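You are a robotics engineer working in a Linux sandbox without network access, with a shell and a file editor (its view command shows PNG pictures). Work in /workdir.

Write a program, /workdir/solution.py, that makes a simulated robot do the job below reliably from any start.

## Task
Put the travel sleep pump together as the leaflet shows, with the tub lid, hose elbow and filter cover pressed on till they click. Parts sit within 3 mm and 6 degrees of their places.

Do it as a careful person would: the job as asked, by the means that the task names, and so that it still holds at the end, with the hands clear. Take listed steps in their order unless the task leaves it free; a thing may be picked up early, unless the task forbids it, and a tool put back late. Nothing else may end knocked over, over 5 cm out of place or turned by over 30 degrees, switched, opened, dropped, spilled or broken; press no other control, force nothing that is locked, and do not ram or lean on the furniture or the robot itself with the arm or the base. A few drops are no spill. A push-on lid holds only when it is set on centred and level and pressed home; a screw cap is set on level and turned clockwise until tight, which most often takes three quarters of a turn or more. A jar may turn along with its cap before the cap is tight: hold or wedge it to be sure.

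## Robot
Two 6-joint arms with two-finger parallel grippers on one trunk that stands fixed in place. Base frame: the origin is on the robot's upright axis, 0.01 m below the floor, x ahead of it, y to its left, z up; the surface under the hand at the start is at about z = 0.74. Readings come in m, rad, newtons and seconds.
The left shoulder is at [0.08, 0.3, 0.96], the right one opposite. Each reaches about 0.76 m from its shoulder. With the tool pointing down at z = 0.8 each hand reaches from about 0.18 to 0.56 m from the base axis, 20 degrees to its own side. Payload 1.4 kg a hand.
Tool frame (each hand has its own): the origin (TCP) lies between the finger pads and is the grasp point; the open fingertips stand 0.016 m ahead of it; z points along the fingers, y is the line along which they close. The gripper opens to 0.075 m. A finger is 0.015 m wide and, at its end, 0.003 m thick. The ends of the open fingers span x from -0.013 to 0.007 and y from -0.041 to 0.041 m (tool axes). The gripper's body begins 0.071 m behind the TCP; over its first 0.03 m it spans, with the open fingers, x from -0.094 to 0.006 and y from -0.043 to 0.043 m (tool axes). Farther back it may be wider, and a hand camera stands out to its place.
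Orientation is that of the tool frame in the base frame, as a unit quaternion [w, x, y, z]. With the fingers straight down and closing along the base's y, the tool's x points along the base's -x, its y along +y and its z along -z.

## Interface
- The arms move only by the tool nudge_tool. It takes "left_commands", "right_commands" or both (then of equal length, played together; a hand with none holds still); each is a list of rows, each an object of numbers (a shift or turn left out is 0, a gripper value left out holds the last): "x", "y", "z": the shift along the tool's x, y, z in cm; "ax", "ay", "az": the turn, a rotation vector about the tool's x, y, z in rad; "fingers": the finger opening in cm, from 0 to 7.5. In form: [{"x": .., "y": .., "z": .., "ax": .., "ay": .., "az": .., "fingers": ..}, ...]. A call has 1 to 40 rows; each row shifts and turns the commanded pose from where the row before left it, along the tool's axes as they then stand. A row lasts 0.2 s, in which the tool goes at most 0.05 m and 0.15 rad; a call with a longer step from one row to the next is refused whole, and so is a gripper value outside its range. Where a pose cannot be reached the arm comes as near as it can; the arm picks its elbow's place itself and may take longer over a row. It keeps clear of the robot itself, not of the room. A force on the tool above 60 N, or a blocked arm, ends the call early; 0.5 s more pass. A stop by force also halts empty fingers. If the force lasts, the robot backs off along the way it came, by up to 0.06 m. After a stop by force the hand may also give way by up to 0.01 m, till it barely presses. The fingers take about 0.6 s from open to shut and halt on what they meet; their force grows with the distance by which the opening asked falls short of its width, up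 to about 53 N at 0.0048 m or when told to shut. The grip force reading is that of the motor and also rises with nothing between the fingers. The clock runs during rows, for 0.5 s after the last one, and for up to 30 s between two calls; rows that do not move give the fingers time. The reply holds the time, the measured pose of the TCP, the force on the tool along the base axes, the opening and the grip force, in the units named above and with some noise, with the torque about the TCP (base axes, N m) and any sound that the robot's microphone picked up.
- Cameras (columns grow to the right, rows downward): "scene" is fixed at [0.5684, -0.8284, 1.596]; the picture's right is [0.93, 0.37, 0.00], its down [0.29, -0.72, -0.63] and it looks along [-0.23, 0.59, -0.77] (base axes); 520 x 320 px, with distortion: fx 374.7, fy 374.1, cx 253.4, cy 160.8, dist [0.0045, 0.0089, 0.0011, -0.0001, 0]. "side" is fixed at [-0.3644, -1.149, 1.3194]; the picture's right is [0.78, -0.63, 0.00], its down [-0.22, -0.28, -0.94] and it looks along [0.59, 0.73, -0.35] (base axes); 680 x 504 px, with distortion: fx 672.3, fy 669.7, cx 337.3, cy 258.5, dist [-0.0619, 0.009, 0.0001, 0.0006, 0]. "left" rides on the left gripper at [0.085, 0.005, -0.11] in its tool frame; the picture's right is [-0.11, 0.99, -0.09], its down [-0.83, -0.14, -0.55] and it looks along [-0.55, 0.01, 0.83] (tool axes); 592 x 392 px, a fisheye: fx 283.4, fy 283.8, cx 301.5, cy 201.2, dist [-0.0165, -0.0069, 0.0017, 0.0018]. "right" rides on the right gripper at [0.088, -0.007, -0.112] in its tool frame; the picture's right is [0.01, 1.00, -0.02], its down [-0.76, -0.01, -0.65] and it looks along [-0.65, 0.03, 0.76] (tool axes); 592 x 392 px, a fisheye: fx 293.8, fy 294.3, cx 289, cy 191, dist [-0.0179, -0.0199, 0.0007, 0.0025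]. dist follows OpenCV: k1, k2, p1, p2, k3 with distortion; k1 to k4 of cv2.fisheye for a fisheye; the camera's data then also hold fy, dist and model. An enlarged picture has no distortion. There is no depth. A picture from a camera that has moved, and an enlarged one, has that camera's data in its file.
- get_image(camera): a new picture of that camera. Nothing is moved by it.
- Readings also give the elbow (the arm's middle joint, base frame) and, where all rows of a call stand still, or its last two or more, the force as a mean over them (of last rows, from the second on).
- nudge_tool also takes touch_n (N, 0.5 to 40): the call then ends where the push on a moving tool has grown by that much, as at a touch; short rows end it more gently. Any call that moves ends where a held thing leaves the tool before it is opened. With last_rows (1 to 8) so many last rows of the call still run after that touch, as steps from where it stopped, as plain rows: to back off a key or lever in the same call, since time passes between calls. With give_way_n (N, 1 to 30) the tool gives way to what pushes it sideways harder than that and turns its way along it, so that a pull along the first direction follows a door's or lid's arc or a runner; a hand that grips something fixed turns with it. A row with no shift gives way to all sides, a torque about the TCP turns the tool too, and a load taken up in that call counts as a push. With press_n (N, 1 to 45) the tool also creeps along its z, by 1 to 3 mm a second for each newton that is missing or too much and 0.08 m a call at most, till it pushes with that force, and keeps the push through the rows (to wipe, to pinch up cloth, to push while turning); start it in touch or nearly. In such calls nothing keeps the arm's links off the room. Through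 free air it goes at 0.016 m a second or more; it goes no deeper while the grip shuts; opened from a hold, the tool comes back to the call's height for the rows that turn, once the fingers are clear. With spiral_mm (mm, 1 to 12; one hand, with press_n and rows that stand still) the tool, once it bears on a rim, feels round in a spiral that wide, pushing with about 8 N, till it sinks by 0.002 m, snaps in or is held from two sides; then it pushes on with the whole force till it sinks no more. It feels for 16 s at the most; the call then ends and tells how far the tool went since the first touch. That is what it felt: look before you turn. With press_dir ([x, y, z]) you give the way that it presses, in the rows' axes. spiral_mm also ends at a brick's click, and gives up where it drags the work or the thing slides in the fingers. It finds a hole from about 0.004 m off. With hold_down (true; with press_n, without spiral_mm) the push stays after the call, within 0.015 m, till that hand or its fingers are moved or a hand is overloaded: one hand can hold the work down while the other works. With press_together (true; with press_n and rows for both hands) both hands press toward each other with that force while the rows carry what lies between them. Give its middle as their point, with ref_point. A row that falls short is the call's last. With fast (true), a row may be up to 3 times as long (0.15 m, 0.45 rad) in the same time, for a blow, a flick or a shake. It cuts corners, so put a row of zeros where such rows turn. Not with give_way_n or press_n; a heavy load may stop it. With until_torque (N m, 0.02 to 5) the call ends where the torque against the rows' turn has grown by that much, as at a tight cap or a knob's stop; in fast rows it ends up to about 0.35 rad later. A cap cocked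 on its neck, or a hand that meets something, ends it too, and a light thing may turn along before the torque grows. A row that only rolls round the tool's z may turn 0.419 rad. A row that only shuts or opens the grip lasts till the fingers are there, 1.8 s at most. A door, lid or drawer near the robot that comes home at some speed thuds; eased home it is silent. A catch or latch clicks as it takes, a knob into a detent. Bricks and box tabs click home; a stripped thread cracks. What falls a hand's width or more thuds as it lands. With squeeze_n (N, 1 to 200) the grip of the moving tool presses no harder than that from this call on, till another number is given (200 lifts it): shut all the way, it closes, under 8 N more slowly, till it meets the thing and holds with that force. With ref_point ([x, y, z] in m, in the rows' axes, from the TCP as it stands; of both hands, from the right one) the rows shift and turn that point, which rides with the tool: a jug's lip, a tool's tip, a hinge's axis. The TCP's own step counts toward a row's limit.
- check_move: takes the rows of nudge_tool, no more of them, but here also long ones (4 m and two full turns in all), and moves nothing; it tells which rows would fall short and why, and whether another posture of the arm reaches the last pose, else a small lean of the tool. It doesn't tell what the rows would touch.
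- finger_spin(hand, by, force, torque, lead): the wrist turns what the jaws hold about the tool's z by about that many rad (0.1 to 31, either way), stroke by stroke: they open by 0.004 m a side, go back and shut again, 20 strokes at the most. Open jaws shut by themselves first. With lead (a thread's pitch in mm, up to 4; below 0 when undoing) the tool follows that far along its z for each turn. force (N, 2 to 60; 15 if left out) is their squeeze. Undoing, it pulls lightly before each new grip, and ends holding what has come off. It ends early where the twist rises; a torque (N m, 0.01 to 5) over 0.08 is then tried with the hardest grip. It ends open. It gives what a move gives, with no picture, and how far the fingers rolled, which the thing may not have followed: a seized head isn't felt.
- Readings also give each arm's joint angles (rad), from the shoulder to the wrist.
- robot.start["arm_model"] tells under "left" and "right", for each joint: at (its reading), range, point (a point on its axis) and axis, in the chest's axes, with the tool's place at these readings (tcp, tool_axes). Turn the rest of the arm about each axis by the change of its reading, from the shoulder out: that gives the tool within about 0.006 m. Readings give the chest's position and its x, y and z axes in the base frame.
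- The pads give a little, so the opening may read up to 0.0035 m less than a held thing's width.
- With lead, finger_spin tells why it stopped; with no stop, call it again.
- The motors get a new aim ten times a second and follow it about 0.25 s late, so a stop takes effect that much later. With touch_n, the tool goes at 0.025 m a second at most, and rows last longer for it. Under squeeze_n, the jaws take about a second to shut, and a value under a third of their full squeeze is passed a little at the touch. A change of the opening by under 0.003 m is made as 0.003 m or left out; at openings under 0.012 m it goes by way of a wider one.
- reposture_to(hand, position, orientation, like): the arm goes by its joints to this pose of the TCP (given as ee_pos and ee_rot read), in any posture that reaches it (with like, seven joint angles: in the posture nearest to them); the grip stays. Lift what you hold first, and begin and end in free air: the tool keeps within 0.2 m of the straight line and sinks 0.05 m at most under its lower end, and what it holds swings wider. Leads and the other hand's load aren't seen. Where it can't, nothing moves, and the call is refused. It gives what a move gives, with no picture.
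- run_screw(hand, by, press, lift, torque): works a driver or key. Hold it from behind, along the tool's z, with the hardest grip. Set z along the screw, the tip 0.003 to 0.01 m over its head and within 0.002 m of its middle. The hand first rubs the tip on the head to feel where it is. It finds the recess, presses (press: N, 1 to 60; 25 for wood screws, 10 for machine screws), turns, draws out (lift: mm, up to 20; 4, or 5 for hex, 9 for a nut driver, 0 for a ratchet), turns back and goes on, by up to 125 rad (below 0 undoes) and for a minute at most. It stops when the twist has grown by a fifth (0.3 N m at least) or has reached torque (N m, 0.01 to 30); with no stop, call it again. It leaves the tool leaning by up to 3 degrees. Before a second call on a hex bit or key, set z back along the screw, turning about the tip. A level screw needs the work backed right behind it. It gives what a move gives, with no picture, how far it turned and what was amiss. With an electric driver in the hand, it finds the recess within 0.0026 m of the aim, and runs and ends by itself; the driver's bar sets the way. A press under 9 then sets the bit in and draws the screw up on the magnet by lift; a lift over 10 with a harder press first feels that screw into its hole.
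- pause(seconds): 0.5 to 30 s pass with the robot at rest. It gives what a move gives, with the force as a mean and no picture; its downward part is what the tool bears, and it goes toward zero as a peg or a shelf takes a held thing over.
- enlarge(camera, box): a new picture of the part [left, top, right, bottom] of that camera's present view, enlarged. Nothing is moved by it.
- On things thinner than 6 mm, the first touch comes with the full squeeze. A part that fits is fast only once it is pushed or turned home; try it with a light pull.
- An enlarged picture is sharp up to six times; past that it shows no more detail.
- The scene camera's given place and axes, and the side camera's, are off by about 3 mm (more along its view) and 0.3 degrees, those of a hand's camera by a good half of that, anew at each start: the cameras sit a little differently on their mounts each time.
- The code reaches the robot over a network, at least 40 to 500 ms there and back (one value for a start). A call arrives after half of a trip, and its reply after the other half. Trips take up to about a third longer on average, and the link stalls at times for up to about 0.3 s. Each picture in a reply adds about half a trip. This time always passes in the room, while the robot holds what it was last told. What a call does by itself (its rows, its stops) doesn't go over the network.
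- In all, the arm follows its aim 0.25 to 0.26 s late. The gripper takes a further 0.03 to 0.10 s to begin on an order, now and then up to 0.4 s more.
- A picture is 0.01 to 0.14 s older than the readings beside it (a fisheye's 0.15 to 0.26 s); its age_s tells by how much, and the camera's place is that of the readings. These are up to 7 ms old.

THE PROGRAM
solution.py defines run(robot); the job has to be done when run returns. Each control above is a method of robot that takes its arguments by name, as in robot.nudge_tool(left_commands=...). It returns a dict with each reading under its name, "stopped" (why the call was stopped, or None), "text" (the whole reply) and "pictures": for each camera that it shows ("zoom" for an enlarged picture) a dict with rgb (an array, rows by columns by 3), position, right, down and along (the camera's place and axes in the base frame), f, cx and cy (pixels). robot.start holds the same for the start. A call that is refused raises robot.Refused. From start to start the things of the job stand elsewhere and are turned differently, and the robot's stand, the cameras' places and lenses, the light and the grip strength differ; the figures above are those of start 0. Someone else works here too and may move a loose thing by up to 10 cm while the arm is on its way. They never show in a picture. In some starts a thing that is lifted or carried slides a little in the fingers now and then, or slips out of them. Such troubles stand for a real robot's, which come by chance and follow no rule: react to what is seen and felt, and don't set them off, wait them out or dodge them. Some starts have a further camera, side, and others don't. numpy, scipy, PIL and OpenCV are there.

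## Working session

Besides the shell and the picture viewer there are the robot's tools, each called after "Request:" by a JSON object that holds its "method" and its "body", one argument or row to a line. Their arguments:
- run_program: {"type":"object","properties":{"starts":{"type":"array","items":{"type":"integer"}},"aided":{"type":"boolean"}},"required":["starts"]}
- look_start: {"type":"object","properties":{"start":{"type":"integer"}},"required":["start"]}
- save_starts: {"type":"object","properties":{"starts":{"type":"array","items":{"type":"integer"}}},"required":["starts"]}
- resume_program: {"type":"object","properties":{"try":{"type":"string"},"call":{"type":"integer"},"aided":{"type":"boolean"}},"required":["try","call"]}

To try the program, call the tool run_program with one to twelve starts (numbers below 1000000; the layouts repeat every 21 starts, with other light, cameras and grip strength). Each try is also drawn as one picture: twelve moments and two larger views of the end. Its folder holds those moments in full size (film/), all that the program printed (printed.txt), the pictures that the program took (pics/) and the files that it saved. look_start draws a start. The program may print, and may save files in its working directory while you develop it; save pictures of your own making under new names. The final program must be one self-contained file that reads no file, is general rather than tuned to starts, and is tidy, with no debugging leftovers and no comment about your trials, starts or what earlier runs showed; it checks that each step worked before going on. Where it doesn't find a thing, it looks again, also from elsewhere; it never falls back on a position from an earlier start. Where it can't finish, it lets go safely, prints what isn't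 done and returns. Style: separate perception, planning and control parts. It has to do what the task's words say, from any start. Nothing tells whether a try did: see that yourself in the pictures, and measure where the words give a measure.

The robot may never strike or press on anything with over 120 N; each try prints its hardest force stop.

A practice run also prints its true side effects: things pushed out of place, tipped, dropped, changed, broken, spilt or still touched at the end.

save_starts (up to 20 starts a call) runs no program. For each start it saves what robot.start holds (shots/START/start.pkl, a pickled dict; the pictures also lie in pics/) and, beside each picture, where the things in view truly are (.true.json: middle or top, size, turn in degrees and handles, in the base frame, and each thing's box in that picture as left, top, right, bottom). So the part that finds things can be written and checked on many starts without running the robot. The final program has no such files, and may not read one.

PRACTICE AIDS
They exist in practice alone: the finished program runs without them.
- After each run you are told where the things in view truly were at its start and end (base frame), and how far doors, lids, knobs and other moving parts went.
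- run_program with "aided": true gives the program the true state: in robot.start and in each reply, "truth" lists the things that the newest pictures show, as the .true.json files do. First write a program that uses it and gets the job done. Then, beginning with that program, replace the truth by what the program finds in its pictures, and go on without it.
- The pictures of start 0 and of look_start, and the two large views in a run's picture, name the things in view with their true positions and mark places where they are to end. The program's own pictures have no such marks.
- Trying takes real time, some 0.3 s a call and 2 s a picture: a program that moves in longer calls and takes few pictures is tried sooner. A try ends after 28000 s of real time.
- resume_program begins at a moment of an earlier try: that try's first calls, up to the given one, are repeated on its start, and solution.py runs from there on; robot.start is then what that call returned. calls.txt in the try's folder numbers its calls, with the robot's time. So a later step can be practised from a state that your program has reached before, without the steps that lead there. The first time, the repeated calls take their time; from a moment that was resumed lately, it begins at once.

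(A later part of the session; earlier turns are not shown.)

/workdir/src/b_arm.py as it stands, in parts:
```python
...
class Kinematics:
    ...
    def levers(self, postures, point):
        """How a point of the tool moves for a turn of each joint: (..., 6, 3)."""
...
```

```bash
cd /workdir && cat src/l_driver.py src/m_handling.py src/o_job.py
```

```text
from k_paths import *  # build: drop

# ======================================================================================
# Control: moving the arms, handling one part, and the job as a whole.
# ======================================================================================

STIFFNESS = np.array([230, 260, 330, 14, 14, 14])               # of the joints, in N m / rad
UNREAD_STIFFNESS = np.array([750, 750, 2000, 200, 200, 200])    # of that part of their give which the readings miss
MOST_TRIM = np.array([0.012, 0.015, 0.025, 0.04, 0.04, 0.04])


class Mishap(Exception):
    """A step did not work; the job looks again and tries anew."""


class Lost(Mishap):
    """A thing has to be looked for anew."""

    def __init__(self, name, reason="the %s is not where it was"):
        super().__init__(reason % name)
        self.name = name


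class Driver:
    """Turns postures and true tool poses into rows, and keeps the world's readings up to date."""

    def __init__(self, robot, world, random):
        self.robot, self.world, self.random = robot, world, random
        self.aims = {arm: arm.read_tool(robot.start) for arm in world.arms.values()}
        self.trims = {arm: np.zeros(6) for arm in world.arms.values()}
        self.reply = robot.start
        self.clicks = 0

    def _note(self, reply):
        self.reply = reply
        self.clicks += any(sound in reply["text"] for sound in ("click", "snap"))
        for arm in self.world.arms.values():
            self.world.move_arm(arm, arm.kinematics.solve(arm.read_tool(reply)))
            arm.opening = reply[arm.name + "_opening"]

    def _send(self, arm, rows, **options):
        self._note(self.robot.nudge_tool(**{arm.name + "_commands": rows}, **options))
        reason = self.reply["stopped"] or ("out of reach" in self.reply["text"] and "a move fell short")
        if reason:
            for each in self.world.arms.values():
                self.rest(each)
            raise Mishap(reason)

    def rest(self, arm):
        """Aims the arm at where it is. Rows count from the aim, which a stop or a grip may shift unseen."""
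        self.aims[arm], self.trims[arm] = arm.read_tool(self.reply), np.zeros(6)
        position, orientation, like = (list(self.reply[arm.name + key]) for key in ("_ee_pos", "_ee_rot", "_joint angles"))
        with contextlib.suppress(self.robot.Refused):
            self._note(self.robot.reposture_to(hand=arm.name, position=position, orientation=orientation, like=like))

    def force(self, arm):
        return np.array(self.reply[arm.name + "_wrist_force"])

    def _check_free(self, arm):
        if self.force(arm)[2] > 10:
            raise Mishap("the %s hand met something" % arm.name)

    def follow(self, arm, postures, pace=1.0):
        """Goes from the present aim through the postures, easing off at both ends."""
        kinematics = arm.kinematics
        dense = fill_in([kinematics.solve(self.aims[arm]), *postures], 0.01)
        tools = kinematics.forward(dense)
        steps = inverse(tools[:-1]) @ tools[1:]
        efforts = np.maximum(np.linalg.norm(steps[:, :3, 3], axis=1) / 0.03,
                             np.linalg.norm(turn_vector(steps[:, :3, :3]), axis=1) / 0.13) / pace
        progress = np.append(0, np.cumsum(efforts + 1e-9))
        count = math.ceil(progress[-1]) + (3 if progress[-1] > 1.5 else 0)
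        speeds = np.minimum(np.minimum(np.arange(count), np.arange(count)[::-1]) + 1, 4)
        marks = np.cumsum(speeds) / speeds.sum() * progress[-1]
        rows = []
        for tool in kinematics.forward(np.column_stack([np.interp(marks, progress, joint) for joint in dense.T])):
            step = inverse(self.aims[arm]) @ tool
            numbers = [*step[:3, 3] * 100, *turn_vector(step[:3, :3])]
            rows.append(dict(zip(("x", "y", "z", "ax", "ay", "az"), map(float, numbers))))
            self.aims[arm] = tool
        rows.append({})
        for first in range(0, len(rows), 40):
            self._send(arm, rows[first:first + 40])

    def set_fingers(self, arm, opening, squeeze=None):
        options = {"squeeze_n": squeeze} if squeeze else {}
        self._send(arm, [{"fingers": float(min(opening, WIDEST) * 100)}, {}, {}], **options)

    @staticmethod
    def posture_for(arm, tool):
        posture, margin = arm.solve(tool)
        if margin < -0.06 or np.any(posture != np.clip(posture, *arm.kinematics.limits.T)):
            raise Mishap("a pose is out of the %s arm's reach" % arm.name)
        return posture

    def travel(self, arm, posture):
        waypoints = plan_path(self.world, arm, posture, self.random)
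        if waypoints is None:
            raise Mishap("no way is free for the %s arm" % arm.name)
        self.follow(arm, waypoints[1:], 0.8 if self.world.held_by(arm) else 1.0)
        self.trims[arm] = np.zeros(6)
        self._check_free(arm)

    def park(self, arm):
        if np.abs(arm.posture - arm.home).max() > 0.1:
            with contextlib.suppress(Mishap):
                self.travel(arm, arm.home)

    def park_both(self):
        """One arm may be in the other's way at first."""
        for hand in HANDS * 2:
            self.park(self.world.arms[hand])

    def move(self, arm, tool, pace=0.25, level_only=False):
        """A short straight move of the tool. What the readings then miss trims the aim of the next one."""
        start = arm.pose()
        shares = np.linspace(0, 1, 2 + int(np.divide(gap(start, tool), (15 * MM, 4 * DEG)).max()))[1:]
        self.follow(arm, [self.posture_for(arm, blend(start, tool, share)) + self.trims[arm] for share in shares], pace)
        if level_only:
            tool = shifted(tool, (arm.pose()[2, 3] - tool[2, 3]) * UP)
        self.trims[arm] = np.clip(0.9 * self.trims[arm] + 0.55 * (arm.solve(tool)[0] - arm.posture), -MOST_TRIM, MOST_TRIM)

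    def settle(self, arm, tool, tolerance=0.8 * MM, tries=7):
        """Moves through free air till the readings show the tool at the pose."""
        for _ in range(tries):
            self.move(arm, tool)
            miss = (arm.pose()[:3, 3] - tool[:3, 3]) * (1, 1, 0.6)
            if np.linalg.norm(miss) < tolerance and gap(arm.pose(), tool)[1] < tolerance / (55 * MM):
                return
            self._check_free(arm)

    def rise(self, arm, height):
        """Goes straight up, or as nearly so as the arm's reach allows."""
        self.follow(arm, [raised(arm, arm.posture, share * height) for share in (0.25, 0.5, 1)], 0.35)
        self.trims[arm] = np.zeros(6)

    def lower(self, arm, tool, rim=np.inf):
        """Comes down toward a pose till the tool is there or bears on something; tells how far above it that is.

        Where it bears on something higher than `rim`, it feels round in a spiral for the way in."""
        height = aim = arm.pose()[2, 3] - tool[2, 3]
        free_trim, aside = self.trims[arm], np.zeros(3)
        spiral = [turns(2, 1.1 * step)[:, 0] * (0.7 + 0.12 * step) * MM for step in range(12)]
        while height > 0.3 * MM:
            if height - aim < 1.5 * MM:
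                free_trim = self.trims[arm]
            if height - aim < (2.5 if self.force(arm)[2] > 6 else 4.5) * MM:
                aim = max(aim - 2.5 * MM, height - 5.5 * MM, min(-0.7 * MM, aim - MM))
            elif height > rim and spiral:
                aside = spiral.pop(0)
            else:
                self.trims[arm] = free_trim     # a leaning hand slides outward as it bears down
                self.move(arm, shifted(tool, (height - MM) * UP + aside), 0.08, level_only=True)
                break
            self.move(arm, shifted(tool, aim * UP + aside), 0.08, level_only=True)
            height = arm.pose()[2, 3] - tool[2, 3]
        return height

    def press(self, arm, spot, force, depth):
        """Pushes a spot that the tool bears on straight down, till it clicks, has sunk that far or stands the force.

        The joints are soft, so each is aimed as far ahead as its share of the force will bend it back.
        Tells how far the spot sank."""
        tool, clicks = arm.pose(), self.clicks
        point = apply(inverse(tool), spot)
        sunk, extra = 0.0, np.zeros(3)
        for level in [*np.linspace(8, force, math.ceil(force / 5)), force, force]:
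            posture = self.posture_for(arm, shifted(tool, -sunk * UP))
            levers = arm.kinematics.levers(posture, point)
            aim = posture + self.trims[arm] - levers @ (level * UP + extra) / STIFFNESS
            try:
                self.follow(arm, [np.clip(aim, *arm.kinematics.limits.T)], 0.15)
            except Mishap:      # the arm can push no harder in this posture
                break
            extra = np.clip(extra + 0.45 * (level * UP - self.force(arm)), -0.5 * level, 0.5 * level)
            offset = apply(arm.tools(arm.posture + levers @ self.force(arm) / UNREAD_STIFFNESS), point) - spot
            sunk = np.clip(-offset[2], 0, depth)
            if self.clicks > clicks or sunk == depth or np.linalg.norm(offset[:2]) > 6 * MM:
                break
        self.follow(arm, [self.posture_for(arm, shifted(tool, -sunk * UP)) + self.trims[arm]], 0.25)
        return sunk
from l_driver import *  # build: drop

NUDGED = spread([5 * MM, 5 * MM, 1.5 * MM], [1.5 * DEG, 1.5 * DEG, 5 * DEG])     # what may befall a loose thing
PUMP_NUDGED = spread([2 * MM, 2 * MM, 0], [0, 0, 1 * DEG])
SLIPPED = spread([2.5 * MM, 0.5 * MM, 2.5 * MM], [1 * DEG, 4 * DEG, 1 * DEG])  # and a held one, in tool axes
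LET_GO = spread([1.5 * MM, 1.5 * MM, 3 * MM], 2 * DEG)
PUSHED = spread([0.7 * MM, 0.7 * MM, 1.5 * MM], [1.5 * DEG, 1.5 * DEG, 1 * DEG])
OVERREACH = 6 * MM      # fingertips that get this far below the top of a seated part have not met it
DIP = 10 * MM           # how far a part goes in before its twist is undone
THIN = 7.5 * MM
SHUT = 1.2 * MM         # fingers that close farther hold nothing
GRIPPING_PUSH = 34      # the most newtons with which a part is pushed while it is still held


class Misfit:
    """How a part sits: whether it is within its guides, and how far it stands proud of its seat at the most."""

    def __init__(self, world, part):
        body = world.body(part.name)
        self.seat = seat = world.nearest_seat(part, body.pose)
        offset = body.pivot() - body.at(seat).pivot()
        angles = turn_vector(body.pose[:3, :3] @ seat[:3, :3].T)
        self.proud = (body.points() - body.at(seat).points())[:, 2].max()
        self.guided = (np.linalg.norm(offset[:2]) < 3.5 * MM and offset[2] < part.guided * world.scale
                       and np.linalg.norm(angles[:2]) < 10 * DEG and abs(angles[2]) < 5 * DEG)


class Handler:
    """Takes, carries, seats and presses single parts."""

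    def __init__(self, world, eyes, driver, random):
        self.world, self.eyes, self.driver, self.random = world, eyes, driver, random
        self.taken_from = None

    def cameras(self, arm):
        return arm.name, self.world.other(arm).name, "scene"

    def confirm(self, name, doubt, cameras):
        """Makes sure that a thing still is where it was, give or take the doubt."""
        for share in (0.2, 1):
            self.world.loosen(name, share * doubt)
            if self.eyes.look_at(name, cameras) is not False:
                return
        raise Lost(name)

    def inspect(self, part):
        """Measures how a part sits on the pump; tells whether a hand's camera saw it there."""
        for arm in self.world.arms.values():
            if arm.opening < WIDEST - 5 * MM and Obstacles(self.world, arm).clearance(arm, arm.posture[None], WIDEST) > 2:
                self.driver.set_fingers(arm, WIDEST)
        self.confirm(PUMP, PUMP_NUDGED, (*HANDS, "scene"))
        seen = self.eyes.look_at(part.name, HANDS)
        if seen:
            self.eyes.look_at(part.name, ["scene"])
        return bool(seen)

    def stand_by(self, arm, tools, body):
        """Gets the other arm out of the way of these tool poses, to where it can watch the body."""
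        postures = [self.driver.posture_for(arm, tool) for tool in tools]
        above = [raised(arm, posture, 0.1) for posture in postures]
        busy = [*fill_in([arm.posture, *above], 0.4), *postures]
        sight = body.pivot() - (tools[-1] @ arm.mount)[:3, 3]
        viewpoint = plan_viewpoint(self.world, self.world.other(arm), apply(body.pose, body.shape.points * body.scale),
                                   0.3, self.random, busy, [sight])
        self.driver.travel(self.world.other(arm), viewpoint)

    def pick(self, part, leg):
        arm, world, driver = leg.arm, self.world, self.driver

        def grasp(height):
            return shifted(world.body(part.name).pose @ leg.grasp, height * UP)

        self.stand_by(arm, [grasp(0), leg.end.body.pose @ leg.grasp], leg.end.body)
        driver.set_fingers(arm, WIDEST)
        driver.travel(arm, driver.posture_for(arm, grasp(HOVER)))
        for height in (HOVER / 2, 0):
            self.confirm(part.name, NUDGED if height else NUDGED / 9, (arm.name, "scene"))
            distance, angle = gap(world.body(part.name).pose, leg.start.body.pose)
            if distance > 8 * MM or angle > 7 * DEG:
                raise Mishap("the %s lies otherwise than was planned for" % part.name)
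            if height:
                driver.set_fingers(arm, leg.opening)
            driver.settle(arm, grasp(height + 4 * MM), 1.5 * MM)
        if np.ptp(part.shape.ends @ world.body(part.name).pose[2, :3].round()) < THIN:
            driver.lower(arm, grasp(-4 * MM))       # a thin part is taken with the fingertips on what it lies on
        else:
            driver.settle(arm, grasp(0))
        if gap(arm.pose(), grasp(0))[0] > 3 * MM:
            raise Mishap("the fingers did not get to the %s" % part.name)
        driver.set_fingers(arm, 0, part.squeeze)
        if not max(leg.width - 4 * MM, SHUT) < arm.opening < leg.width + 3 * MM:
            driver.set_fingers(arm, loose_opening(max(arm.opening, leg.width)))
            raise Mishap("the fingers did not close squarely on the %s" % part.name)
        self.taken_from = world.body(part.name).pose
        in_hand = inverse(arm.pose()) @ self.taken_from @ leg.grasp
        in_hand = pose(in_hand[:3, 3] * (1, 0, 1), turn(turn_vector(in_hand[:3, :3]) * (0, 1, 0))) @ inverse(leg.grasp)
        lift = HOVER + part.lead * bool(world.things[part.name].parent)
        world.put(part.name, arm.pose() @ in_hand, SLIPPED / 9, arm)
        driver.rise(arm, lift)
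        self.confirm(part.name, SLIPPED, (arm.name, "scene"))

    def place(self, part, leg):
        arm, world, driver = leg.arm, self.world, self.driver
        if not leg.end.seat:
            return self._set_down(part, arm, leg.end.body.pose, leg.width)
        self._lead_in(part, leg)
        body = world.body(part.name)
        depth = (body.pose - world.nearest_seat(part, body.pose))[2, 3] - leg.short
        depth += 5 * MM if part.clicks and not leg.short else 0
        if part.tight and depth > MM:
            driver.press(arm, body.pivot(), GRIPPING_PUSH, depth)
        self.let_go(part, arm, leg.width, world.things[PUMP], 0 if part.tight else leg.short)

    def _tool_over(self, part, frame, height, twist=0.0):
        """Where the tool has to be for the held part to hang that high over a pose."""
        return pose(frame[:3, 3] + height * UP, turns(2, twist) @ frame[:3, :3]) @ inverse(self.world.things[part.name].anchor)

    def _set_down(self, part, arm, frame, width):
        tool = functools.partial(self._tool_over, part, frame)
        self.driver.travel(arm, self.driver.posture_for(arm, tool(23 * MM)))
        self.confirm(part.name, SLIPPED, self.cameras(arm))
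        self.driver.settle(arm, tool(6 * MM))
        self.driver.lower(arm, tool(-6 * MM))
        self.let_go(part, arm, width)

    def _lead_in(self, part, leg):
        """Brings the held part over its seat by sight, and down into its guides by feel."""
        arm, world, driver = leg.arm, self.world, self.driver
        hover, lead, guided = np.array([part.hover, part.lead, part.guided]) * world.scale

        def tool(height, twist=0.0):
            return self._tool_over(part, world.nearest_seat(part, leg.end.body.pose), height, twist)

        def look(share):
            self.confirm(PUMP, PUMP_NUDGED * share, self.cameras(arm))
            self.confirm(part.name, SLIPPED * share, self.cameras(arm))

        twist = part.twist and plan_twist(world, arm, part.twist, tool, (hover, lead - DIP))
        driver.travel(arm, driver.posture_for(arm, tool(hover, twist)))
        look(1)
        driver.move(arm, tool(hover, twist))
        for attempt in range(4):
            driver.settle(arm, tool(lead + 5 * MM, twist), 1.2 * MM)
            look(0.5 if attempt else 0.1)
            driver.settle(arm, tool(lead + 2.5 * MM, twist), 1.2 * MM if twist else 0.6 * MM)
            if twist and driver.lower(arm, tool(lead - DIP, twist)) < DIP / 2:
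                driver.move(arm, tool(lead - DIP), 0.15)
                look(0.3)
            if gap(arm.pose(), tool(0))[1] < 10 * DEG and driver.lower(arm, tool(leg.short), guided - leg.short) < guided - leg.short:
                return
            driver.move(arm, shifted(arm.pose(), (tool(lead + 5 * MM) - arm.pose())[2, 3] * UP))
        raise Mishap("the %s does not go into its guides" % part.name)

    def let_go(self, part, arm, width, parent=None, fall=0.0):
        frame = shifted(self.world.body(part.name).pose, -fall * UP)
        self.driver.rest(arm)
        self.world.put(part.name, frame, LET_GO, parent)
        self.driver.set_fingers(arm, loose_opening(width))
        self.driver.rise(arm, HOVER)

    def has_dropped(self, part):
        """Feels whether a part that was held has left the fingers."""
        world, arm = self.world, self.world.holder(part.name)
        if arm:
            self.driver.set_fingers(arm, 0)
        if not arm or arm.opening > SHUT:
            return False
        frame, seat = world.body(part.name).pose, Misfit(world, part).seat
        if np.linalg.norm((frame - seat)[:2, 3]) < 8 * MM:
            world.put(part.name, seat, LET_GO, world.things[PUMP])
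        else:
            world.put(part.name, frame, NUDGED)
        return True

    def back_off(self):
        """Lifts each hand that is down among the things."""
        for arm in self.world.arms.values():
            room = self.world.table_height() + 0.17 - arm.pose()[2, 3]
            if room > 0:
                with contextlib.suppress(Mishap):
                    self.driver.rise(arm, max(room, 20 * MM))

    def put_back(self, part):
        """Sets the held part down on the bare table by feel, however it may sit in the fingers."""
        world, arm = self.world, self.world.holder(part.name)
        leg = Router(world, part, self.random).set_down()
        tool = functools.partial(self._tool_over, part, leg.end.body.pose if leg else self.taken_from)
        self.driver.travel(arm, self.driver.posture_for(arm, tool(HOVER)))
        self.driver.settle(arm, tool(25 * MM), 1.5 * MM)
        self.driver.lower(arm, tool(-8 * MM))
        self.let_go(part, arm, arm.opening)

    def push(self, part, spot, opening, force):
        """Pushes down on a spot of a seated part till it clicks or stands the force, and feels how high it sits then."""
        world, driver = self.world, self.driver

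        def place():
            return apply(world.body(part.name).pose, spot * world.scale)

        plan = plan_push(world, part.name, place(), opening, self.random)
        if plan is None:
            raise Mishap("no hand can push on the %s" % part.name)
        arm, rotation = plan
        self.stand_by(arm, [tool_on_spot(rotation, place())], world.body(part.name))
        driver.set_fingers(arm, 50 * MM)
        driver.travel(arm, driver.posture_for(arm, tool_on_spot(rotation, place() + 25 * MM * UP)))
        self.confirm(PUMP, PUMP_NUDGED, (arm.name,))
        driver.set_fingers(arm, opening, 20)
        driver.settle(arm, tool_on_spot(rotation, place() + 3 * MM * UP), MM)
        depth = (place() - apply(Misfit(world, part).seat, spot * world.scale))[2] + OVERREACH
        rest = driver.lower(arm, tool_on_spot(rotation, place() - depth * UP))
        if rest < 0.5 * MM:
            raise Lost(part.name)
        rest -= driver.press(arm, place() + (rest - depth) * UP, force, rest)
        world.put(part.name, shifted(Misfit(world, part).seat, max(rest - OVERREACH, 0) * UP), PUSHED, world.things[PUMP])
        driver.move(arm, shifted(arm.pose(), 5 * MM * UP), 0.15)
        driver.rise(arm, 30 * MM)
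from n_survey import *  # build: drop

MOST_STEPS = 14         # for one part
MOST_PUSHES = 4


class Job:
    """Puts the parts on in the leaflet's order, and sees that each is home before it takes the next."""

    def __init__(self, robot):
        self.robot, self.random = robot, np.random.default_rng(0)
        self.world = World(robot.start)
        self.eyes = Eyes(robot, self.world)
        self.driver = Driver(robot, self.world, self.random)
        self.survey, self.handler = (kind(self.world, self.eyes, self.driver, self.random) for kind in (Survey, Handler))
        self.undone = list(PARTS)
        self.pushes, self.felt = 0, False

    def run(self):
        self.survey.begin()
        while self.undone:
            self._fit(self.undone[0])
            self.undone.pop(0)

    def _fit(self, part):
        self.driver.clicks, self.pushes, self.felt = 0, 0, False
        trouble = None
        for _ in range(MOST_STEPS):
            try:
                if trouble:
                    self._recover(part, trouble)
                trouble = None
                if self._step(part):
                    return
            except (Mishap, self.robot.Refused) as mishap:
                trouble = mishap
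        raise Mishap(trouble or "the %s does not go home" % part.name)

    def _step(self, part):
        """Does the next thing that the part needs; tells whether it is home."""
        world = self.world
        if part.name not in world.things and not self.survey.seek([part.name], self.survey.table):
            raise Mishap("the %s is nowhere to be seen" % part.name)
        if world.things[part.name].parent is world.things[PUMP]:
            seen = self.handler.inspect(part)
            if not seen or not Misfit(world, part).guided:
                seen = self.survey.sees_from_elsewhere(part.name) or seen
            if (seen or self.felt) and self._is_home(part):
                world.put(part.name, Misfit(world, part).seat, spread(0.5 * MM, 0.5 * DEG), world.things[PUMP])
                return True
            if Misfit(world, part).guided and (part.tight or self.pushes < MOST_PUSHES) or self.driver.clicks:
                self._push(part)
                return False
            if not seen:
                raise Lost(part.name)
        self.pushes, self.felt = 0, False
        self._carry(part)
        return False

    def _is_home(self, part):
        """A part that may still sink has to sit better than the task asks, since the measure has its errors."""
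        misfit, is_fast = Misfit(self.world, part), self.driver.clicks or self.pushes >= MOST_PUSHES
        return (self.driver.clicks or not part.clicks) and misfit.guided and misfit.proud < (3 if is_fast else 1.8) * MM

    def _push(self, part):
        body = self.world.body(part.name)
        spots = [(apply(flip, spot), opening) for spot, opening in part.pushes for flip in part.symmetries]
        spot, opening = max(spots, key=lambda push: apply(body.pose, push[0])[2])
        self.pushes += 1
        force = min(43 + 4 * self.pushes, 52) if part.tight else 12 + 6 * self.pushes
        self.handler.push(part, spot, opening * self.world.scale, force)
        self.felt = True

    def _carry(self, part):
        """Brings the part one station nearer to its seat."""
        legs = Router(self.world, part, self.random).legs()
        if not legs:
            raise Lost(part.name, "no hand can bring the %s to its seat")
        if not self.world.holder(part.name):
            self.handler.pick(part, legs[0])
        self.handler.place(part, legs[0])

    def _recover(self, part, trouble):
        """Backs the hands off, and looks for what was lost."""
        world = self.world
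        lost = part.name if self.handler.has_dropped(part) else trouble.name if isinstance(trouble, Lost) else None
        self.handler.back_off()
        if lost is None:
            self.driver.park_both()
        elif lost == PUMP:
            self.survey.find_pump_again()
        elif not self.survey.sees_from_elsewhere(lost):
            if world.holder(lost):
                self.handler.put_back(part)
            self.survey.find_again(lost)

    def withdraw(self):
        """Sets down what is still held, and takes both hands away."""
        for _ in range(3 if PUMP in self.world.things else 0):
            with contextlib.suppress(Mishap, self.robot.Refused):
                for part in self.undone:
                    if not self.handler.has_dropped(part) and self.world.holder(part.name):
                        self.handler.put_back(part)
            with contextlib.suppress(self.robot.Refused):
                self.handler.back_off()
                self.driver.park_both()


def run(robot):
    job = Job(robot)
    try:
        job.run()
    except (Mishap, robot.Refused) as mishap:
        print("Stopped, since %s. Not done: %s." % (mishap, ", ".join(part.name for part in job.undone)))
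    else:
        print("The pump is put together.")
    finally:
        job.withdraw()
```

```bash
cd /workdir
cat solution.py; grep -n "errors\|\.frames" dev/run_job.py dev/tracing.py | head
```

```text
import sys; sys.path[:0]=['/workdir/src','/workdir/dev']
from run_job import run
```

Request:
{"method": "run_program", "body": {
  "starts": [73,103,64,66,81,100,114,80]
}}

```text
start 73: the program ran to its end; ended at 921 s after 596 calls; force stops 0; side effects: none; picture: runs/040_start73/film.png
truly, at the start (base frame, m): travel sleep pump middle [0.453, -0.012, 0.764], turned 140.0 degrees; water tub middle [0.357, -0.359, 0.754], turned 106.0 degrees; baffle middle [0.498, 0.151, 0.751], turned 101.0 degrees; tub seal middle [0.628, 0.121, 0.739], turned 74.0 degrees; pleated filter middle [0.563, -0.245, 0.742], turned -90.0 degrees; coarse filter middle [0.391, -0.281, 0.742], turned -67.0 degrees; tub lid middle [0.528, 0.245, 0.752], turned -61.0 degrees; hose elbow middle [0.614, -0.243, 0.738], turned 26.0 degrees; filter cover middle [0.452, -0.332, 0.743], turned -42.0 degrees; parts board middle [0.585, 0.179, 0.73], turned 74.0 degrees; parts board middle [0.491, -0.282, 0.729], turned 90.0 degrees
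truly, at the end (base frame, m): travel sleep pump middle [0.454, -0.012, 0.764], turned 140.0 degrees; water tub middle [0.408, 0.027, 0.763], turned 140.0 degrees; baffle middle [0.407, 0.028, 0.762], turned 140.0 degrees; tub seal middle [0.407, 0.027, 0.791], turned -40.0 degrees; pleated filter middle [0.471, -0.056, 0.81], turned -40.0 degrees; coarse filter middle [0.463, -0.065, 0.811], turned -40.0 degrees; tub lid middle [0.408, 0.027, 0.806], turned 140.0 degrees; hose elbow middle [0.401, 0.02, 0.828], turned 139.0 degrees; filter cover middle [0.466, -0.062, 0.812], turned -40.0 degrees; parts board middle [0.585, 0.179, 0.73], turned 74.0 degrees; parts board middle [0.491, -0.282, 0.729], turned 90.0 degrees
The pump is put together.
push seal 0.0; elbox2; ! [304] no way is free for the left arm; elbox2; ! [307] no way is free for the left arm; elbox2; ! [412] the fingers did not get to the pleated filter
cpu 180 mem 372 calls 596

start 103: the program ran to its end; ended at 1045 s after 678 calls; force stops 0; side effects: none; picture: runs/040_start103/film.png
truly, at the start (base frame, m): travel sleep pump middle [0.527, -0.13, 0.765], turned 78.0 degrees; water tub middle [0.471, 0.074, 0.757], turned 93.0 degrees; baffle middle [0.646, 0.176, 0.753], turned -10.0 degrees; tub seal middle [0.49, 0.179, 0.741], turned 108.0 degrees; pleated filter middle [0.416, -0.429, 0.743], turned 123.0 degrees; coarse filter middle [0.57, -0.377, 0.743], turned -178.0 degrees; tub lid middle [0.645, 0.104, 0.754], turned -78.0 degrees; hose elbow middle [0.487, -0.329, 0.741], turned -132.0 degrees; filter cover middle [0.43, -0.324, 0.745], turned 10.0 degrees; parts board middle [0.519, -0.407, 0.73], turned -91.0 degrees
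truly, at the end (base frame, m): travel sleep pump middle [0.527, -0.13, 0.765], turned 78.0 degrees; water tub middle [0.539, -0.069, 0.764], turned 78.0 degrees; baffle middle [0.54, -0.069, 0.764], turned -102.0 degrees; tub seal middle [0.539, -0.069, 0.793], turned 78.0 degrees; pleated filter middle [0.496, -0.167, 0.812], turned -102.0 degrees; coarse filter middle [0.485, -0.164, 0.812], turned -101.0 degrees; tub lid middle [0.539, -0.069, 0.808], turned -102.0 degrees; hose elbow middle [0.53, -0.067, 0.83], turned 78.0 degrees; filter cover middle [0.489, -0.165, 0.814], turned 78.0 degrees; parts board middle [0.519, -0.407, 0.73], turned -91.0 degrees
The pump is put together.
baffx2; push baff 0.0; push seal 1.0; elbox2; push coar -0.0
cpu 155 mem 408 calls 678

start 64: the program ran to its end; ended at 908 s after 623 calls; force stops 0; side effects: none; picture: runs/040_start64/film.png
truly, at the start (base frame, m): travel sleep pump middle [0.516, -0.035, 0.767], turned -77.0 degrees; water tub middle [0.459, -0.399, 0.758], turned -2.0 degrees; baffle middle [0.56, -0.216, 0.754], turned -65.0 degrees; tub seal middle [0.456, -0.24, 0.741], turned -75.0 degrees; pleated filter middle [0.494, 0.268, 0.744], turned -120.0 degrees; coarse filter middle [0.475, 0.202, 0.744], turned -78.0 degrees; tub lid middle [0.599, -0.299, 0.756], turned -75.0 degrees; hose elbow middle [0.546, 0.21, 0.741], turned 89.0 degrees; filter cover middle [0.464, 0.291, 0.744], turned 158.0 degrees; parts board middle [0.528, -0.27, 0.732], turned -75.0 degrees
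truly, at the end (base frame, m): travel sleep pump middle [0.516, -0.035, 0.767], turned -77.0 degrees; water tub middle [0.531, -0.099, 0.766], turned 103.0 degrees; baffle middle [0.531, -0.099, 0.766], turned 103.0 degrees; tub seal middle [0.531, -0.1, 0.797], turned -77.0 degrees; pleated filter middle [0.529, 0.013, 0.817], turned -77.0 degrees; coarse filter middle [0.542, 0.016, 0.817], turned -77.0 degrees; tub lid middle [0.531, -0.099, 0.812], turned -77.0 degrees; hose elbow middle [0.54, -0.097, 0.836], turned -77.0 degrees; filter cover middle [0.536, 0.015, 0.819], turned 103.0 degrees; parts board middle [0.528, -0.27, 0.732], turned -75.0 degrees
The pump is put together.
push seal 0.0; elbox2; ! [320] the hose elbow lies otherwise than was planned for; elbox2; ! [362] the hose elbow lies otherwise than was planned for; push coar 0.0
cpu 138 mem 378 calls 623

start 66: the program ran to its end; ended at 2389 s after 1406 calls; force stops 0; side effects: pump elbow on the floor; picture: runs/040_start66/film.png
truly, at the start (base frame, m): travel sleep pump middle [0.429, -0.042, 0.768], turned 176.0 degrees; water tub middle [0.408, 0.198, 0.759], turned 93.0 degrees; baffle middle [0.595, 0.247, 0.754], turned -8.0 degrees; tub seal middle [0.509, 0.292, 0.741], turned 68.0 degrees; pleated filter middle [0.502, -0.341, 0.744], turned -13.0 degrees; coarse filter middle [0.604, -0.253, 0.744], turned 94.0 degrees; tub lid middle [0.587, 0.155, 0.756], turned 70.0 degrees; hose elbow middle [0.651, -0.368, 0.741], turned -30.0 degrees; filter cover middle [0.49, -0.237, 0.746], turned -101.0 degrees; parts board middle [0.546, 0.229, 0.731], turned -108.0 degrees
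truly, at the end (base frame, m): travel sleep pump middle [0.429, -0.042, 0.768], turned 176.0 degrees; water tub middle [0.363, -0.038, 0.767], turned -4.0 degrees; baffle middle [0.362, -0.037, 0.766], turned -4.0 degrees; tub seal middle [0.362, -0.037, 0.798], turned -4.0 degrees; pleated filter middle [0.502, -0.341, 0.744], turned -13.0 degrees; coarse filter middle [0.604, -0.253, 0.744], turned 94.0 degrees; tub lid middle [0.363, -0.038, 0.814], turned -4.0 degrees; hose elbow middle [-0.591, -0.988, 0.014], turned -64.0 degrees; filter cover middle [0.49, -0.237, 0.746], turned -101.0 degrees; parts board middle [0.546, 0.229, 0.731], turned -108.0 degrees
Stopped, since the hose elbow is nowhere to be seen. Not done: hose elbow, pleated filter, coarse filter, filter cover.
push seal 0.8; push seal 0.0; elbox2; ! [370] the fingers did not get to the hose elbow; elbox2; ! [390] stopped in row 1 (right hand): the held thing left the tool; the commanded pose is now the measured one; elbox2; ! [398] the hose elbow is not where it was; ! [526] the hose elbow is nowhere to be seen; ! [614] the hose elbow is nowhere to be seen; ! [702] the hose elbow is nowhere to be seen; ! [790] the hose elbow is nowhere to be seen; ! [878] the hose elbow is nowhere to be seen; ! [966] the hose elbow is nowhere to be seen; ! [1054] the hose elbow is nowhere to be seen; ! [1142] the hose elbow is nowhere to be seen; ! [1230] the hose elbow is nowhere to be seen; ! [1318] the hose elbow is nowhere to be seen
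cpu 1248 mem 435 calls 1406

start 81: the program ran to its end; ended at 826 s after 619 calls; force stops 0; side effects: none; picture: runs/040_start81/film.png
truly, at the start (base frame, m): travel sleep pump middle [0.498, -0.133, 0.771], turned 46.0 degrees; water tub middle [0.377, -0.482, 0.762], turned 115.0 degrees; baffle middle [0.555, -0.385, 0.757], turned -112.0 degrees; tub seal middle [0.426, -0.36, 0.743], turned 69.0 degrees; pleated filter middle [0.433, 0.173, 0.746], turned -55.0 degrees; coarse filter middle [0.552, 0.105, 0.746], turned 56.0 degrees; tub lid middle [0.527, -0.474, 0.758], turned -107.0 degrees; hose elbow middle [0.629, 0.163, 0.743], turned -9.0 degrees; filter cover middle [0.503, 0.262, 0.748], turned -116.0 degrees; parts board middle [0.494, -0.416, 0.733], turned -102.0 degrees; parts board middle [0.536, 0.154, 0.731], turned -121.0 degrees
truly, at the end (base frame, m): travel sleep pump middle [0.498, -0.133, 0.771], turned 46.0 degrees; water tub middle [0.546, -0.085, 0.77], turned -135.0 degrees; baffle middle [0.547, -0.085, 0.77], turned -135.0 degrees; tub seal middle [0.546, -0.085, 0.802], turned -134.0 degrees; pleated filter middle [0.447, -0.149, 0.824], turned -134.0 degrees; coarse filter middle [0.437, -0.139, 0.824], turned 46.0 degrees; tub lid middle [0.546, -0.085, 0.818], turned -134.0 degrees; hose elbow middle [0.539, -0.077, 0.844], turned 45.0 degrees; filter cover middle [0.441, -0.144, 0.826], turned -134.0 degrees; parts board middle [0.494, -0.416, 0.733], turned -102.0 degrees; parts board middle [0.536, 0.154, 0.731], turned -121.0 degrees
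The pump is put together.
push seal 0.0; elbox3; elbox2
cpu 131 mem 386 calls 619

start 100: the program ran to its end; ended at 1006 s after 628 calls; force stops 0; side effects: none; picture: runs/040_start100/film.png
truly, at the start (base frame, m): travel sleep pump middle [0.514, -0.082, 0.787], turned -7.0 degrees; water tub middle [0.598, 0.247, 0.778], turned 122.0 degrees; baffle middle [0.431, 0.142, 0.773], turned -58.0 degrees; tub seal middle [0.583, 0.144, 0.76], turned 95.0 degrees; pleated filter middle [0.659, -0.255, 0.762], turned -134.0 degrees; coarse filter middle [0.529, -0.408, 0.762], turned -129.0 degrees; tub lid middle [0.447, 0.231, 0.775], turned 95.0 degrees; hose elbow middle [0.507, -0.279, 0.76], turned -144.0 degrees; filter cover middle [0.633, -0.38, 0.765], turned -25.0 degrees; parts board middle [0.515, 0.187, 0.75], turned 95.0 degrees; parts board middle [0.582, -0.343, 0.748], turned 116.0 degrees
truly, at the end (base frame, m): travel sleep pump middle [0.514, -0.082, 0.787], turned -7.0 degrees; water tub middle [0.581, -0.091, 0.786], turned 173.0 degrees; baffle middle [0.582, -0.091, 0.786], turned -7.0 degrees; tub seal middle [0.582, -0.091, 0.818], turned 173.0 degrees; pleated filter middle [0.471, -0.052, 0.839], turned 173.0 degrees; coarse filter middle [0.473, -0.038, 0.839], turned -7.0 degrees; tub lid middle [0.581, -0.091, 0.834], turned -7.0 degrees; hose elbow middle [0.583, -0.08, 0.859], turned -7.0 degrees; filter cover middle [0.472, -0.044, 0.841], turned -7.0 degrees; parts board middle [0.515, 0.187, 0.75], turned 95.0 degrees; parts board middle [0.582, -0.343, 0.748], turned 116.0 degrees
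The pump is put together.
push baff 0.0; push seal -0.0; elbox3; elbox2
cpu 113 mem 378 calls 628

start 114: the program ran to its end; ended at 1164 s after 698 calls; force stops 0; side effects: none; picture: runs/040_start114/film.png
truly, at the start (base frame, m): travel sleep pump middle [0.494, 0.084, 0.766], turned -100.0 degrees; water tub middle [0.465, -0.338, 0.754], turned 68.0 degrees; baffle middle [0.501, 0.294, 0.753], turned 41.0 degrees; tub seal middle [0.618, 0.279, 0.741], turned -90.0 degrees; pleated filter middle [0.616, -0.128, 0.743], turned 20.0 degrees; coarse filter middle [0.613, 0.197, 0.726], turned 125.0 degrees; tub lid middle [0.499, 0.378, 0.754], turned 127.0 degrees; hose elbow middle [0.673, -0.237, 0.741], turned 79.0 degrees; filter cover middle [0.546, -0.252, 0.745], turned 29.0 degrees; parts board middle [0.554, -0.195, 0.73], turned 102.0 degrees
truly, at the end (base frame, m): travel sleep pump middle [0.494, 0.084, 0.766], turned -100.0 degrees; water tub middle [0.482, 0.022, 0.765], turned 80.0 degrees; baffle middle [0.482, 0.022, 0.764], turned -100.0 degrees; tub seal middle [0.482, 0.022, 0.794], turned -101.0 degrees; pleated filter middle [0.524, 0.121, 0.813], turned 79.0 degrees; coarse filter middle [0.536, 0.119, 0.813], turned -100.0 degrees; tub lid middle [0.482, 0.022, 0.808], turned 79.0 degrees; hose elbow middle [0.491, 0.021, 0.831], turned -99.0 degrees; filter cover middle [0.531, 0.12, 0.815], turned 80.0 degrees; parts board middle [0.554, -0.195, 0.73], turned 102.0 degrees
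The pump is put together.
push seal 0.0; elbox2; push elbo 0.0; coarx2; push coar 0.0
cpu 145 mem 397 calls 698

start 80: the program ran to its end; ended at 440 s after 198 calls; force stops 0; side effects: none; picture: runs/040_start80/film.png
truly, at the start (base frame, m): travel sleep pump middle [0.498, -0.087, 0.78], turned 61.0 degrees; water tub middle [0.39, -0.409, 0.772], turned 130.0 degrees; baffle middle [0.591, -0.341, 0.768], turned -22.0 degrees; tub seal middle [0.458, -0.342, 0.756], turned 45.0 degrees; pleated filter middle [0.528, 0.153, 0.758], turned 62.0 degrees; coarse filter middle [0.71, 0.027, 0.751], turned 84.0 degrees; tub lid middle [0.553, -0.451, 0.769], turned -143.0 degrees; hose elbow middle [0.704, 0.261, 0.75], turned 86.0 degrees; filter cover middle [0.544, 0.218, 0.76], turned -123.0 degrees; parts board middle [0.512, -0.382, 0.747], turned -97.0 degrees
truly, at the end (base frame, m): travel sleep pump middle [0.498, -0.087, 0.78], turned 61.0 degrees; water tub middle [0.528, -0.033, 0.78], turned -119.0 degrees; baffle middle [0.591, -0.341, 0.768], turned -22.0 degrees; tub seal middle [0.458, -0.342, 0.756], turned 45.0 degrees; pleated filter middle [0.528, 0.153, 0.758], turned 62.0 degrees; coarse filter middle [0.71, 0.027, 0.751], turned 84.0 degrees; tub lid middle [0.553, -0.451, 0.769], turned -143.0 degrees; hose elbow middle [0.704, 0.261, 0.75], turned 86.0 degrees; filter cover middle [0.544, 0.218, 0.76], turned -123.0 degrees; parts board middle [0.512, -0.382, 0.747], turned -97.0 degrees
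Stopped, since no hand can bring the baffle to its seat. Not done: baffle, tub seal, tub lid, hose elbow, pleated filter, coarse filter, filter cover.
baffx0; ! [119] no hand can bring the baffle to its seat; baffx0; ! [126] no hand can bring the baffle to its seat; baffx0; ! [131] no hand can bring the baffle to its seat; baffx0; ! [138] no hand can bring the baffle to its seat; baffx0; ! [146] no hand can bring the baffle to its seat; baffx0; ! [152] no hand can bring the baffle to its seat; baffx0; ! [156] no hand can bring the baffle to its seat; baffx0; ! [162] no hand can bring the baffle to its seat; baffx0; ! [169] no hand can bring the baffle to its seat; baffx0; ! [176] no hand can bring the baffle to its seat; baffx0; ! [182] no hand can bring the baffle to its seat; baffx0; ! [186] no hand can bring the baffle to its seat; baffx0; ! [190] no hand can bring the baffle to its seat; baffx0
cpu 190 mem 376 calls 198
```

```bash
cd /workdir; cat dev/ctx.sh; awk '/step hose elbow/{f=1} f' runs/040_start66/trace.txt | cut -c1-170 | head -125
```

```text
#!/bin/bash
# ctx.sh folder pattern before after
grep -m${5:-1} -B$3 -A$4 -F "$2" /workdir/runs/$1/trace.txt | cut -c1-${W:-112}
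== step hose elbow call 352 cpu 80
## route elbo R22(32,33)12.4+R48(-31,60)3.9 short 0.0 tcp [14.2 26.1 31.5]
t430 l travel<stand_by z206.4 e(-1 1 -1) F(1 -4 0) o74.8 
t431 r set_fingers<pick z344.4 e(-0 -1 -1) F(-2 1 -2) o75.0 
t436 r travel<pick z78.7 e(-0 0 2) F(-0 -0 2) o75.0 
  fit124 right hose elbow sup 0.86 shown 0.78 [0.3 2.3 0.4|-1.9 0.4 -0.6] r0.35 c0.86 
  fit125 scene hose elbow sup 0.76 shown 0.25 [0.2 -2.1 -0.8|0.2 -0.1 -0.2] r0.17 c0.95 
t438 r set_fingers<pick z77.4 e(1 -1 1) F(-2 1 1) o42.0 
t440 r settle<pick z62.0 e(0 -1 2) F(1 -0 1) o42.0 
  fit126 right hose elbow sup 0.90 shown 0.73 [0.1 1.2 0.5|-0.1 -0.1 0.1] r0.38 c0.82 
  fit127 scene hose elbow sup 0.75 shown 0.40 [-0.3 -0.7 0.6|0.1 0.3 -0.2] r0.17 c0.86 
t442 r settle<pick z35.5 e(-0 -2 -1) F(5 -2 0) o42.0 
t443 r settle<pick z38.5 e(1 -2 1) F(10 0 -2) o42.0 
t444 r settle<pick z30.7 e(-2 -2 -3) F(8 -1 -2) o42.0 
t445 r settle<pick z36.1 e(1 -2 1) F(-3 -0 2) o42.0 
t446 r settle<pick z31.6 e(-1 -1 -2) F(5 -0 -0) o42.0 
t447 r settle<pick z34.8 e(1 -2 1) F(-6 -0 1) o42.0 
t448 r settle<pick z32.6 e(-0 -2 -1) F(9 -1 -2) o42.0 
t449 r settle<pick z31.8 e(-1 -1 -2) F(9 -1 -0) o42.0 
t450 r settle<pick z36.5 e(2 -2 2) F(-7 0 0) o42.0 
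## ! [370] the fingers did not get to the hose elbow
t454 r rise<back_off z167.7 e(2 -2 -2) F(3 -1 -1) o42.0 
t459 l travel<park z283.4 e(0 2 -1) F(2 1 0) o74.8 
t464 r travel<park z278.6 e(1 -1 -0) F(3 -2 2) o42.0 
== step hose elbow call 373 cpu 97
## route elbo R22(31,32)5.3+R48(-33,57)3.8 short 0.0 tcp [ 8.5 21.9 31.4]
t487 l travel<stand_by z283.5 e(1 -0 -1) F(-1 4 -1) o74.8 
t488 r set_fingers<pick z278.6 e(1 -1 -0) F(2 -1 1) o75.0 
t494 r travel<pick z76.1 e(-0 -0 3) F(0 0 2) o75.0 
  fit128 right hose elbow sup 0.90 shown 0.74 [0.3 -1.5 2.2|-0.1 -0.2 -0.2] r0.38 c0.83 
  fit129 scene hose elbow sup 0.91 shown 0.27 [-0.4 0.5 0.4|0.1 0.0 0.3] r0.28 c0.99 
t496 r set_fingers<pick z70.2 e(-0 -1 -2) F(-1 1 -1) o42.0 
t498 r settle<pick z55.8 e(-0 -1 -0) F(4 -0 1) o42.0 
  fit130 right hose elbow sup 0.90 shown 0.72 [0.2 -0.0 -0.3|-0.1 -0.1 -0.0] r0.37 c0.80 
  fit131 scene hose elbow sup 0.83 shown 0.31 [-0.2 -0.2 0.3|0.1 0.1 0.1] r0.25 c1.00 
t500 r settle<pick z31.6 e(-1 -2 -2) F(7 -1 -1) o42.0 
t501 r settle<pick z36.0 e(1 -2 2) F(5 -1 0) o42.0 
t502 r settle<pick z34.4 e(2 -2 2) F(1 0 1) o42.0 
t503 r settle<pick z30.0 e(2 -1 2) F(-8 0 0) o42.0 
t504 r settle<pick z30.1 e(2 -1 3) F(-3 -0 0) o42.0 
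t506 r set_fingers<pick z30.2 e(2 -2 3) F(-0 0 -1) o21.5  stopped in row 1 (right hand): the held thing left the tool; the commanded pose is now the measured one
t507 l rest<set_fingers z283.6 e(0 0 0) F(-0 0 0) o74.8 
t508 r rest<set_fingers z30.4 e(0 -0 0) F(-6 -1 0) o21.5 
## ! [390] stopped in row 1 (right hand): the held thing left the tool; the commanded pose is now the measured one
t512 r rise<back_off z168.3 e(1 -1 -2) F(8 -1 -0) o21.5 
t517 l travel<park z283.3 e(1 -1 -1) F(-1 -0 -2) o74.8 
t522 r travel<park z279.6 e(1 -1 0) F(3 -2 2) o21.5 
== step hose elbow call 393 cpu 116
## route elbo R22(38,38)5.4+R48(-33,57)3.8 short 0.0 tcp [ 8.8 22.2 31.4]
t546 l travel<stand_by z288.3 e(-0 1 -0) F(1 -0 0) o74.8 
t547 r set_fingers<pick z278.9 e(0 -0 -0) F(2 -2 2) o74.7  heard: thud, thud, thud, thud
t552 r travel<pick z77.5 e(0 1 3) F(1 1 2) o74.7 
  fit132 right hose elbow sup 0.08 shown 0.72 [-6.9 -2.0 -1.7|-0.6 0.2 1.2] r-0.47 c0.63 REJECT
  fit133 right hose elbow sup 0.13 shown 0.63 [6.1 8.8 -9.2|-0.6 -0.7 12.6] r-0.43 c0.37 REJECT
## ! [398] the hose elbow is not where it was
t556 r rise<back_off z172.0 e(1 0 2) F(-8 -0 -2) o74.7 
t561 r travel<view z160.7 e(-0 0 -1) F(6 -1 0) o74.7 
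  fit134 right pump sup 0.77 shown 0.39 [0.5 -3.6 -0.1|0.0 -0.0 -0.0] r0.12 c1.00 
  fit135 right hose elbow sup 0.16 shown 0.75 [3.1 2.7 -2.2|-10.6 14.4 3.6] r-0.43 c0.02 REJECT
t564 r travel<view z158.6 e(-1 0 -1) F(-2 1 -1) o74.7 
  fit136 right pump sup 0.80 shown 0.29 [0.9 -0.7 -1.0|-0.2 0.1 -0.2] r0.29 c1.00 
  fit137 right hose elbow sup 0.16 shown 0.75 [0.4 -0.0 1.3|-9.9 -2.0 -7.6] r-0.43 c0.06 REJECT
t569 l travel<park z284.3 e(0 1 -0) F(-1 -1 -1) o74.8 
t573 r travel<park z278.4 e(1 -0 -1) F(2 -1 1) o74.7 
t577 r travel<view z213.0 e(-2 1 1) F(-4 0 -0) o74.7 
t580 r travel<view z220.5 e(0 0 -0) F(3 0 0) o74.7 
t585 r travel<park z277.9 e(0 -1 -2) F(2 -0 2) o74.7 
  search hose elbow 3 views 120st 3.2s [-20] at [ 487 -355  741] [-24] at [ 786 -220  741]
  MISS ['hose elbow'] 1
  search hose elbow 3 views 280st 5.5s [-7] at [ 776 -202  752] [-18] at [ 773 -206  752]
  search hose elbow 3 views 280st 6.0s [-18] at [ 758 -225  820] [-19] at [ 772 -220  830]
t604 r travel<view z259.5 e(-2 -0 -0) F(-0 -0 -1) o74.7 
t608 r travel<view z263.2 e(-0 -0 -1) F(1 2 0) o74.7 
t615 r travel<park z278.6 e(-0 -1 -1) F(1 -0 -1) o74.7 
  search hose elbow 5 views 120st 5.1s [-24] at [ 786 -220  741] [-31] at [ 488 -362  741]
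  MISS ['hose elbow'] 2
  search hose elbow 5 views 280st 8.7s [-7] at [ 776 -202  752] [-15] at [ 478 -326  752]
  search hose elbow 5 views 280st 9.0s [-18] at [ 758 -225  820] [-19] at [ 772 -220  830]
== step hose elbow call 438 cpu 175
t641 l travel<view z312.5 e(-1 1 -1) F(1 2 0) o74.8 
t645 l travel<view z226.9 e(-2 0 -1) F(2 -1 1) o74.8 
t649 l travel<park z283.9 e(1 0 -0) F(-2 -2 -2) o74.8 
t652 r travel<view z329.9 e(-1 -1 -0) F(0 -0 2) o74.7 
t656 r travel<view z300.0 e(0 -0 -1) F(-5 2 -3) o74.7 
t659 r travel<park z278.6 e(-1 1 -1) F(3 -2 2) o74.7 
  search hose elbow 6 views 120st 7.9s [-4] at [328 -83 741] [-6] at [ 736 -100  751]
  MISS ['hose elbow'] 3
  search hose elbow 6 views 280st 13.4s [1 0] at [773 -64 725] [-1] at [ 751 -141  745]
t684 l travel<view z261.7 e(-2 1 -0) F(-0 -0 -0) o74.8 
t688 l travel<view z291.3 e(-0 0 1) F(-2 2 -1) o74.8 
t694 l travel<park z283.9 e(-1 1 -0) F(0 -0 -1) o74.8 
t699 r travel<view z229.4 e(0 1 0) F(-6 -6 -2) o74.7 
t705 r travel<view z204.3 e(-1 -0 -2) F(1 -0 -1) o74.7 
t710 r travel<park z279.0 e(-0 -0 -0) F(4 -1 2) o74.7 
  search hose elbow 10 views 120st 13.8s [-6] at [ 736 -100  751] [-8] at [ 750 -139  751]
  MISS ['hose elbow'] 4
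  search hose elbow 10 views 280st 24.8s [-1] at [ 751 -141  745] [ 1 -2] at [765 -71 731]
t746 l travel<view z228.4 e(-1 -1 -1) F(0 -1 1) o74.8 
t752 l travel<view z326.7 e(1 -0 1) F(-4 2 -4) o74.8 
t758 l travel<park z282.8 e(0 -0 -2) F(3 1 1) o74.8 
t763 r travel<view z292.4 e(-1 -2 -1) F(4 -1 2) o74.7 
t768 r travel<view z212.6 e(-1 0 -1) F(2 -2 2) o74.7 
t771 r travel<park z279.1 e(0 -0 -0) F(1 -1 1) o74.7 
  search hose elbow 8 views 120st 12.8s [-8] at [746 -82 751] [-8] at [ 750 -139  751]
  MISS ['hose elbow'] 5
  search hose elbow 8 views 280st 23.5s [  9 -16] at [ 760 -147  751] [-8] at [746 -82 751]
## ! [526] the hose elbow is nowhere to be seen
== step hose elbow call 526 cpu 274
t805 l travel<view z333.4 e(0 1 0) F(-4 0 -3) o74.8 
t809 l travel<view z329.5 e(-1 0 -1) F(-2 2 -2) o74.8 
t814 l travel<park z284.4 e(-0 -0 0) F(-2 -2 -0) o74.8 
t817 r travel<view z252.2 e(-2 0 0) F(0 0 1) o74.7 
t823 r travel<view z247.1 e(0 -0 -1) F(1 1 0) o74.7 
t829 r travel<park z278.3 e(1 -1 -1) F(2 -1 1) o74.7 
  search hose elbow 6 views 120st 7.5s [-11] at [734 -79 751] [-15] at [ 744 -143  751]
  MISS ['hose elbow'] 6
  search hose elbow 6 views 280st 12.7s [-6] at [749 -75 745] [-10] at [747 -71 745]
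t853 l travel<view z237.6 e(-0 1 1) F(-6 -1 -2) o74.8 
t858 l travel<view z215.9 e(0 -0 0) F(-5 7 -2) o74.8 
t864 l travel<park z283.2 e(1 1 -1) F(4 2 2) o74.8 
t869 r travel<view z219.7 e(-1 -0 -1) F(6 2 2) o74.7 
t872 r travel<view z159.1 e(-0 0 -1) F(4 -2 0) o74.7 
t876 r travel<park z279.0 e(1 0 -0) F(3 -2 2) o74.7 
  search hose elbow 10 views 120st 14.6s [-11] at [734 -79 751] [-15] at [ 744 -143  751]
  MISS ['hose elbow'] 7
```

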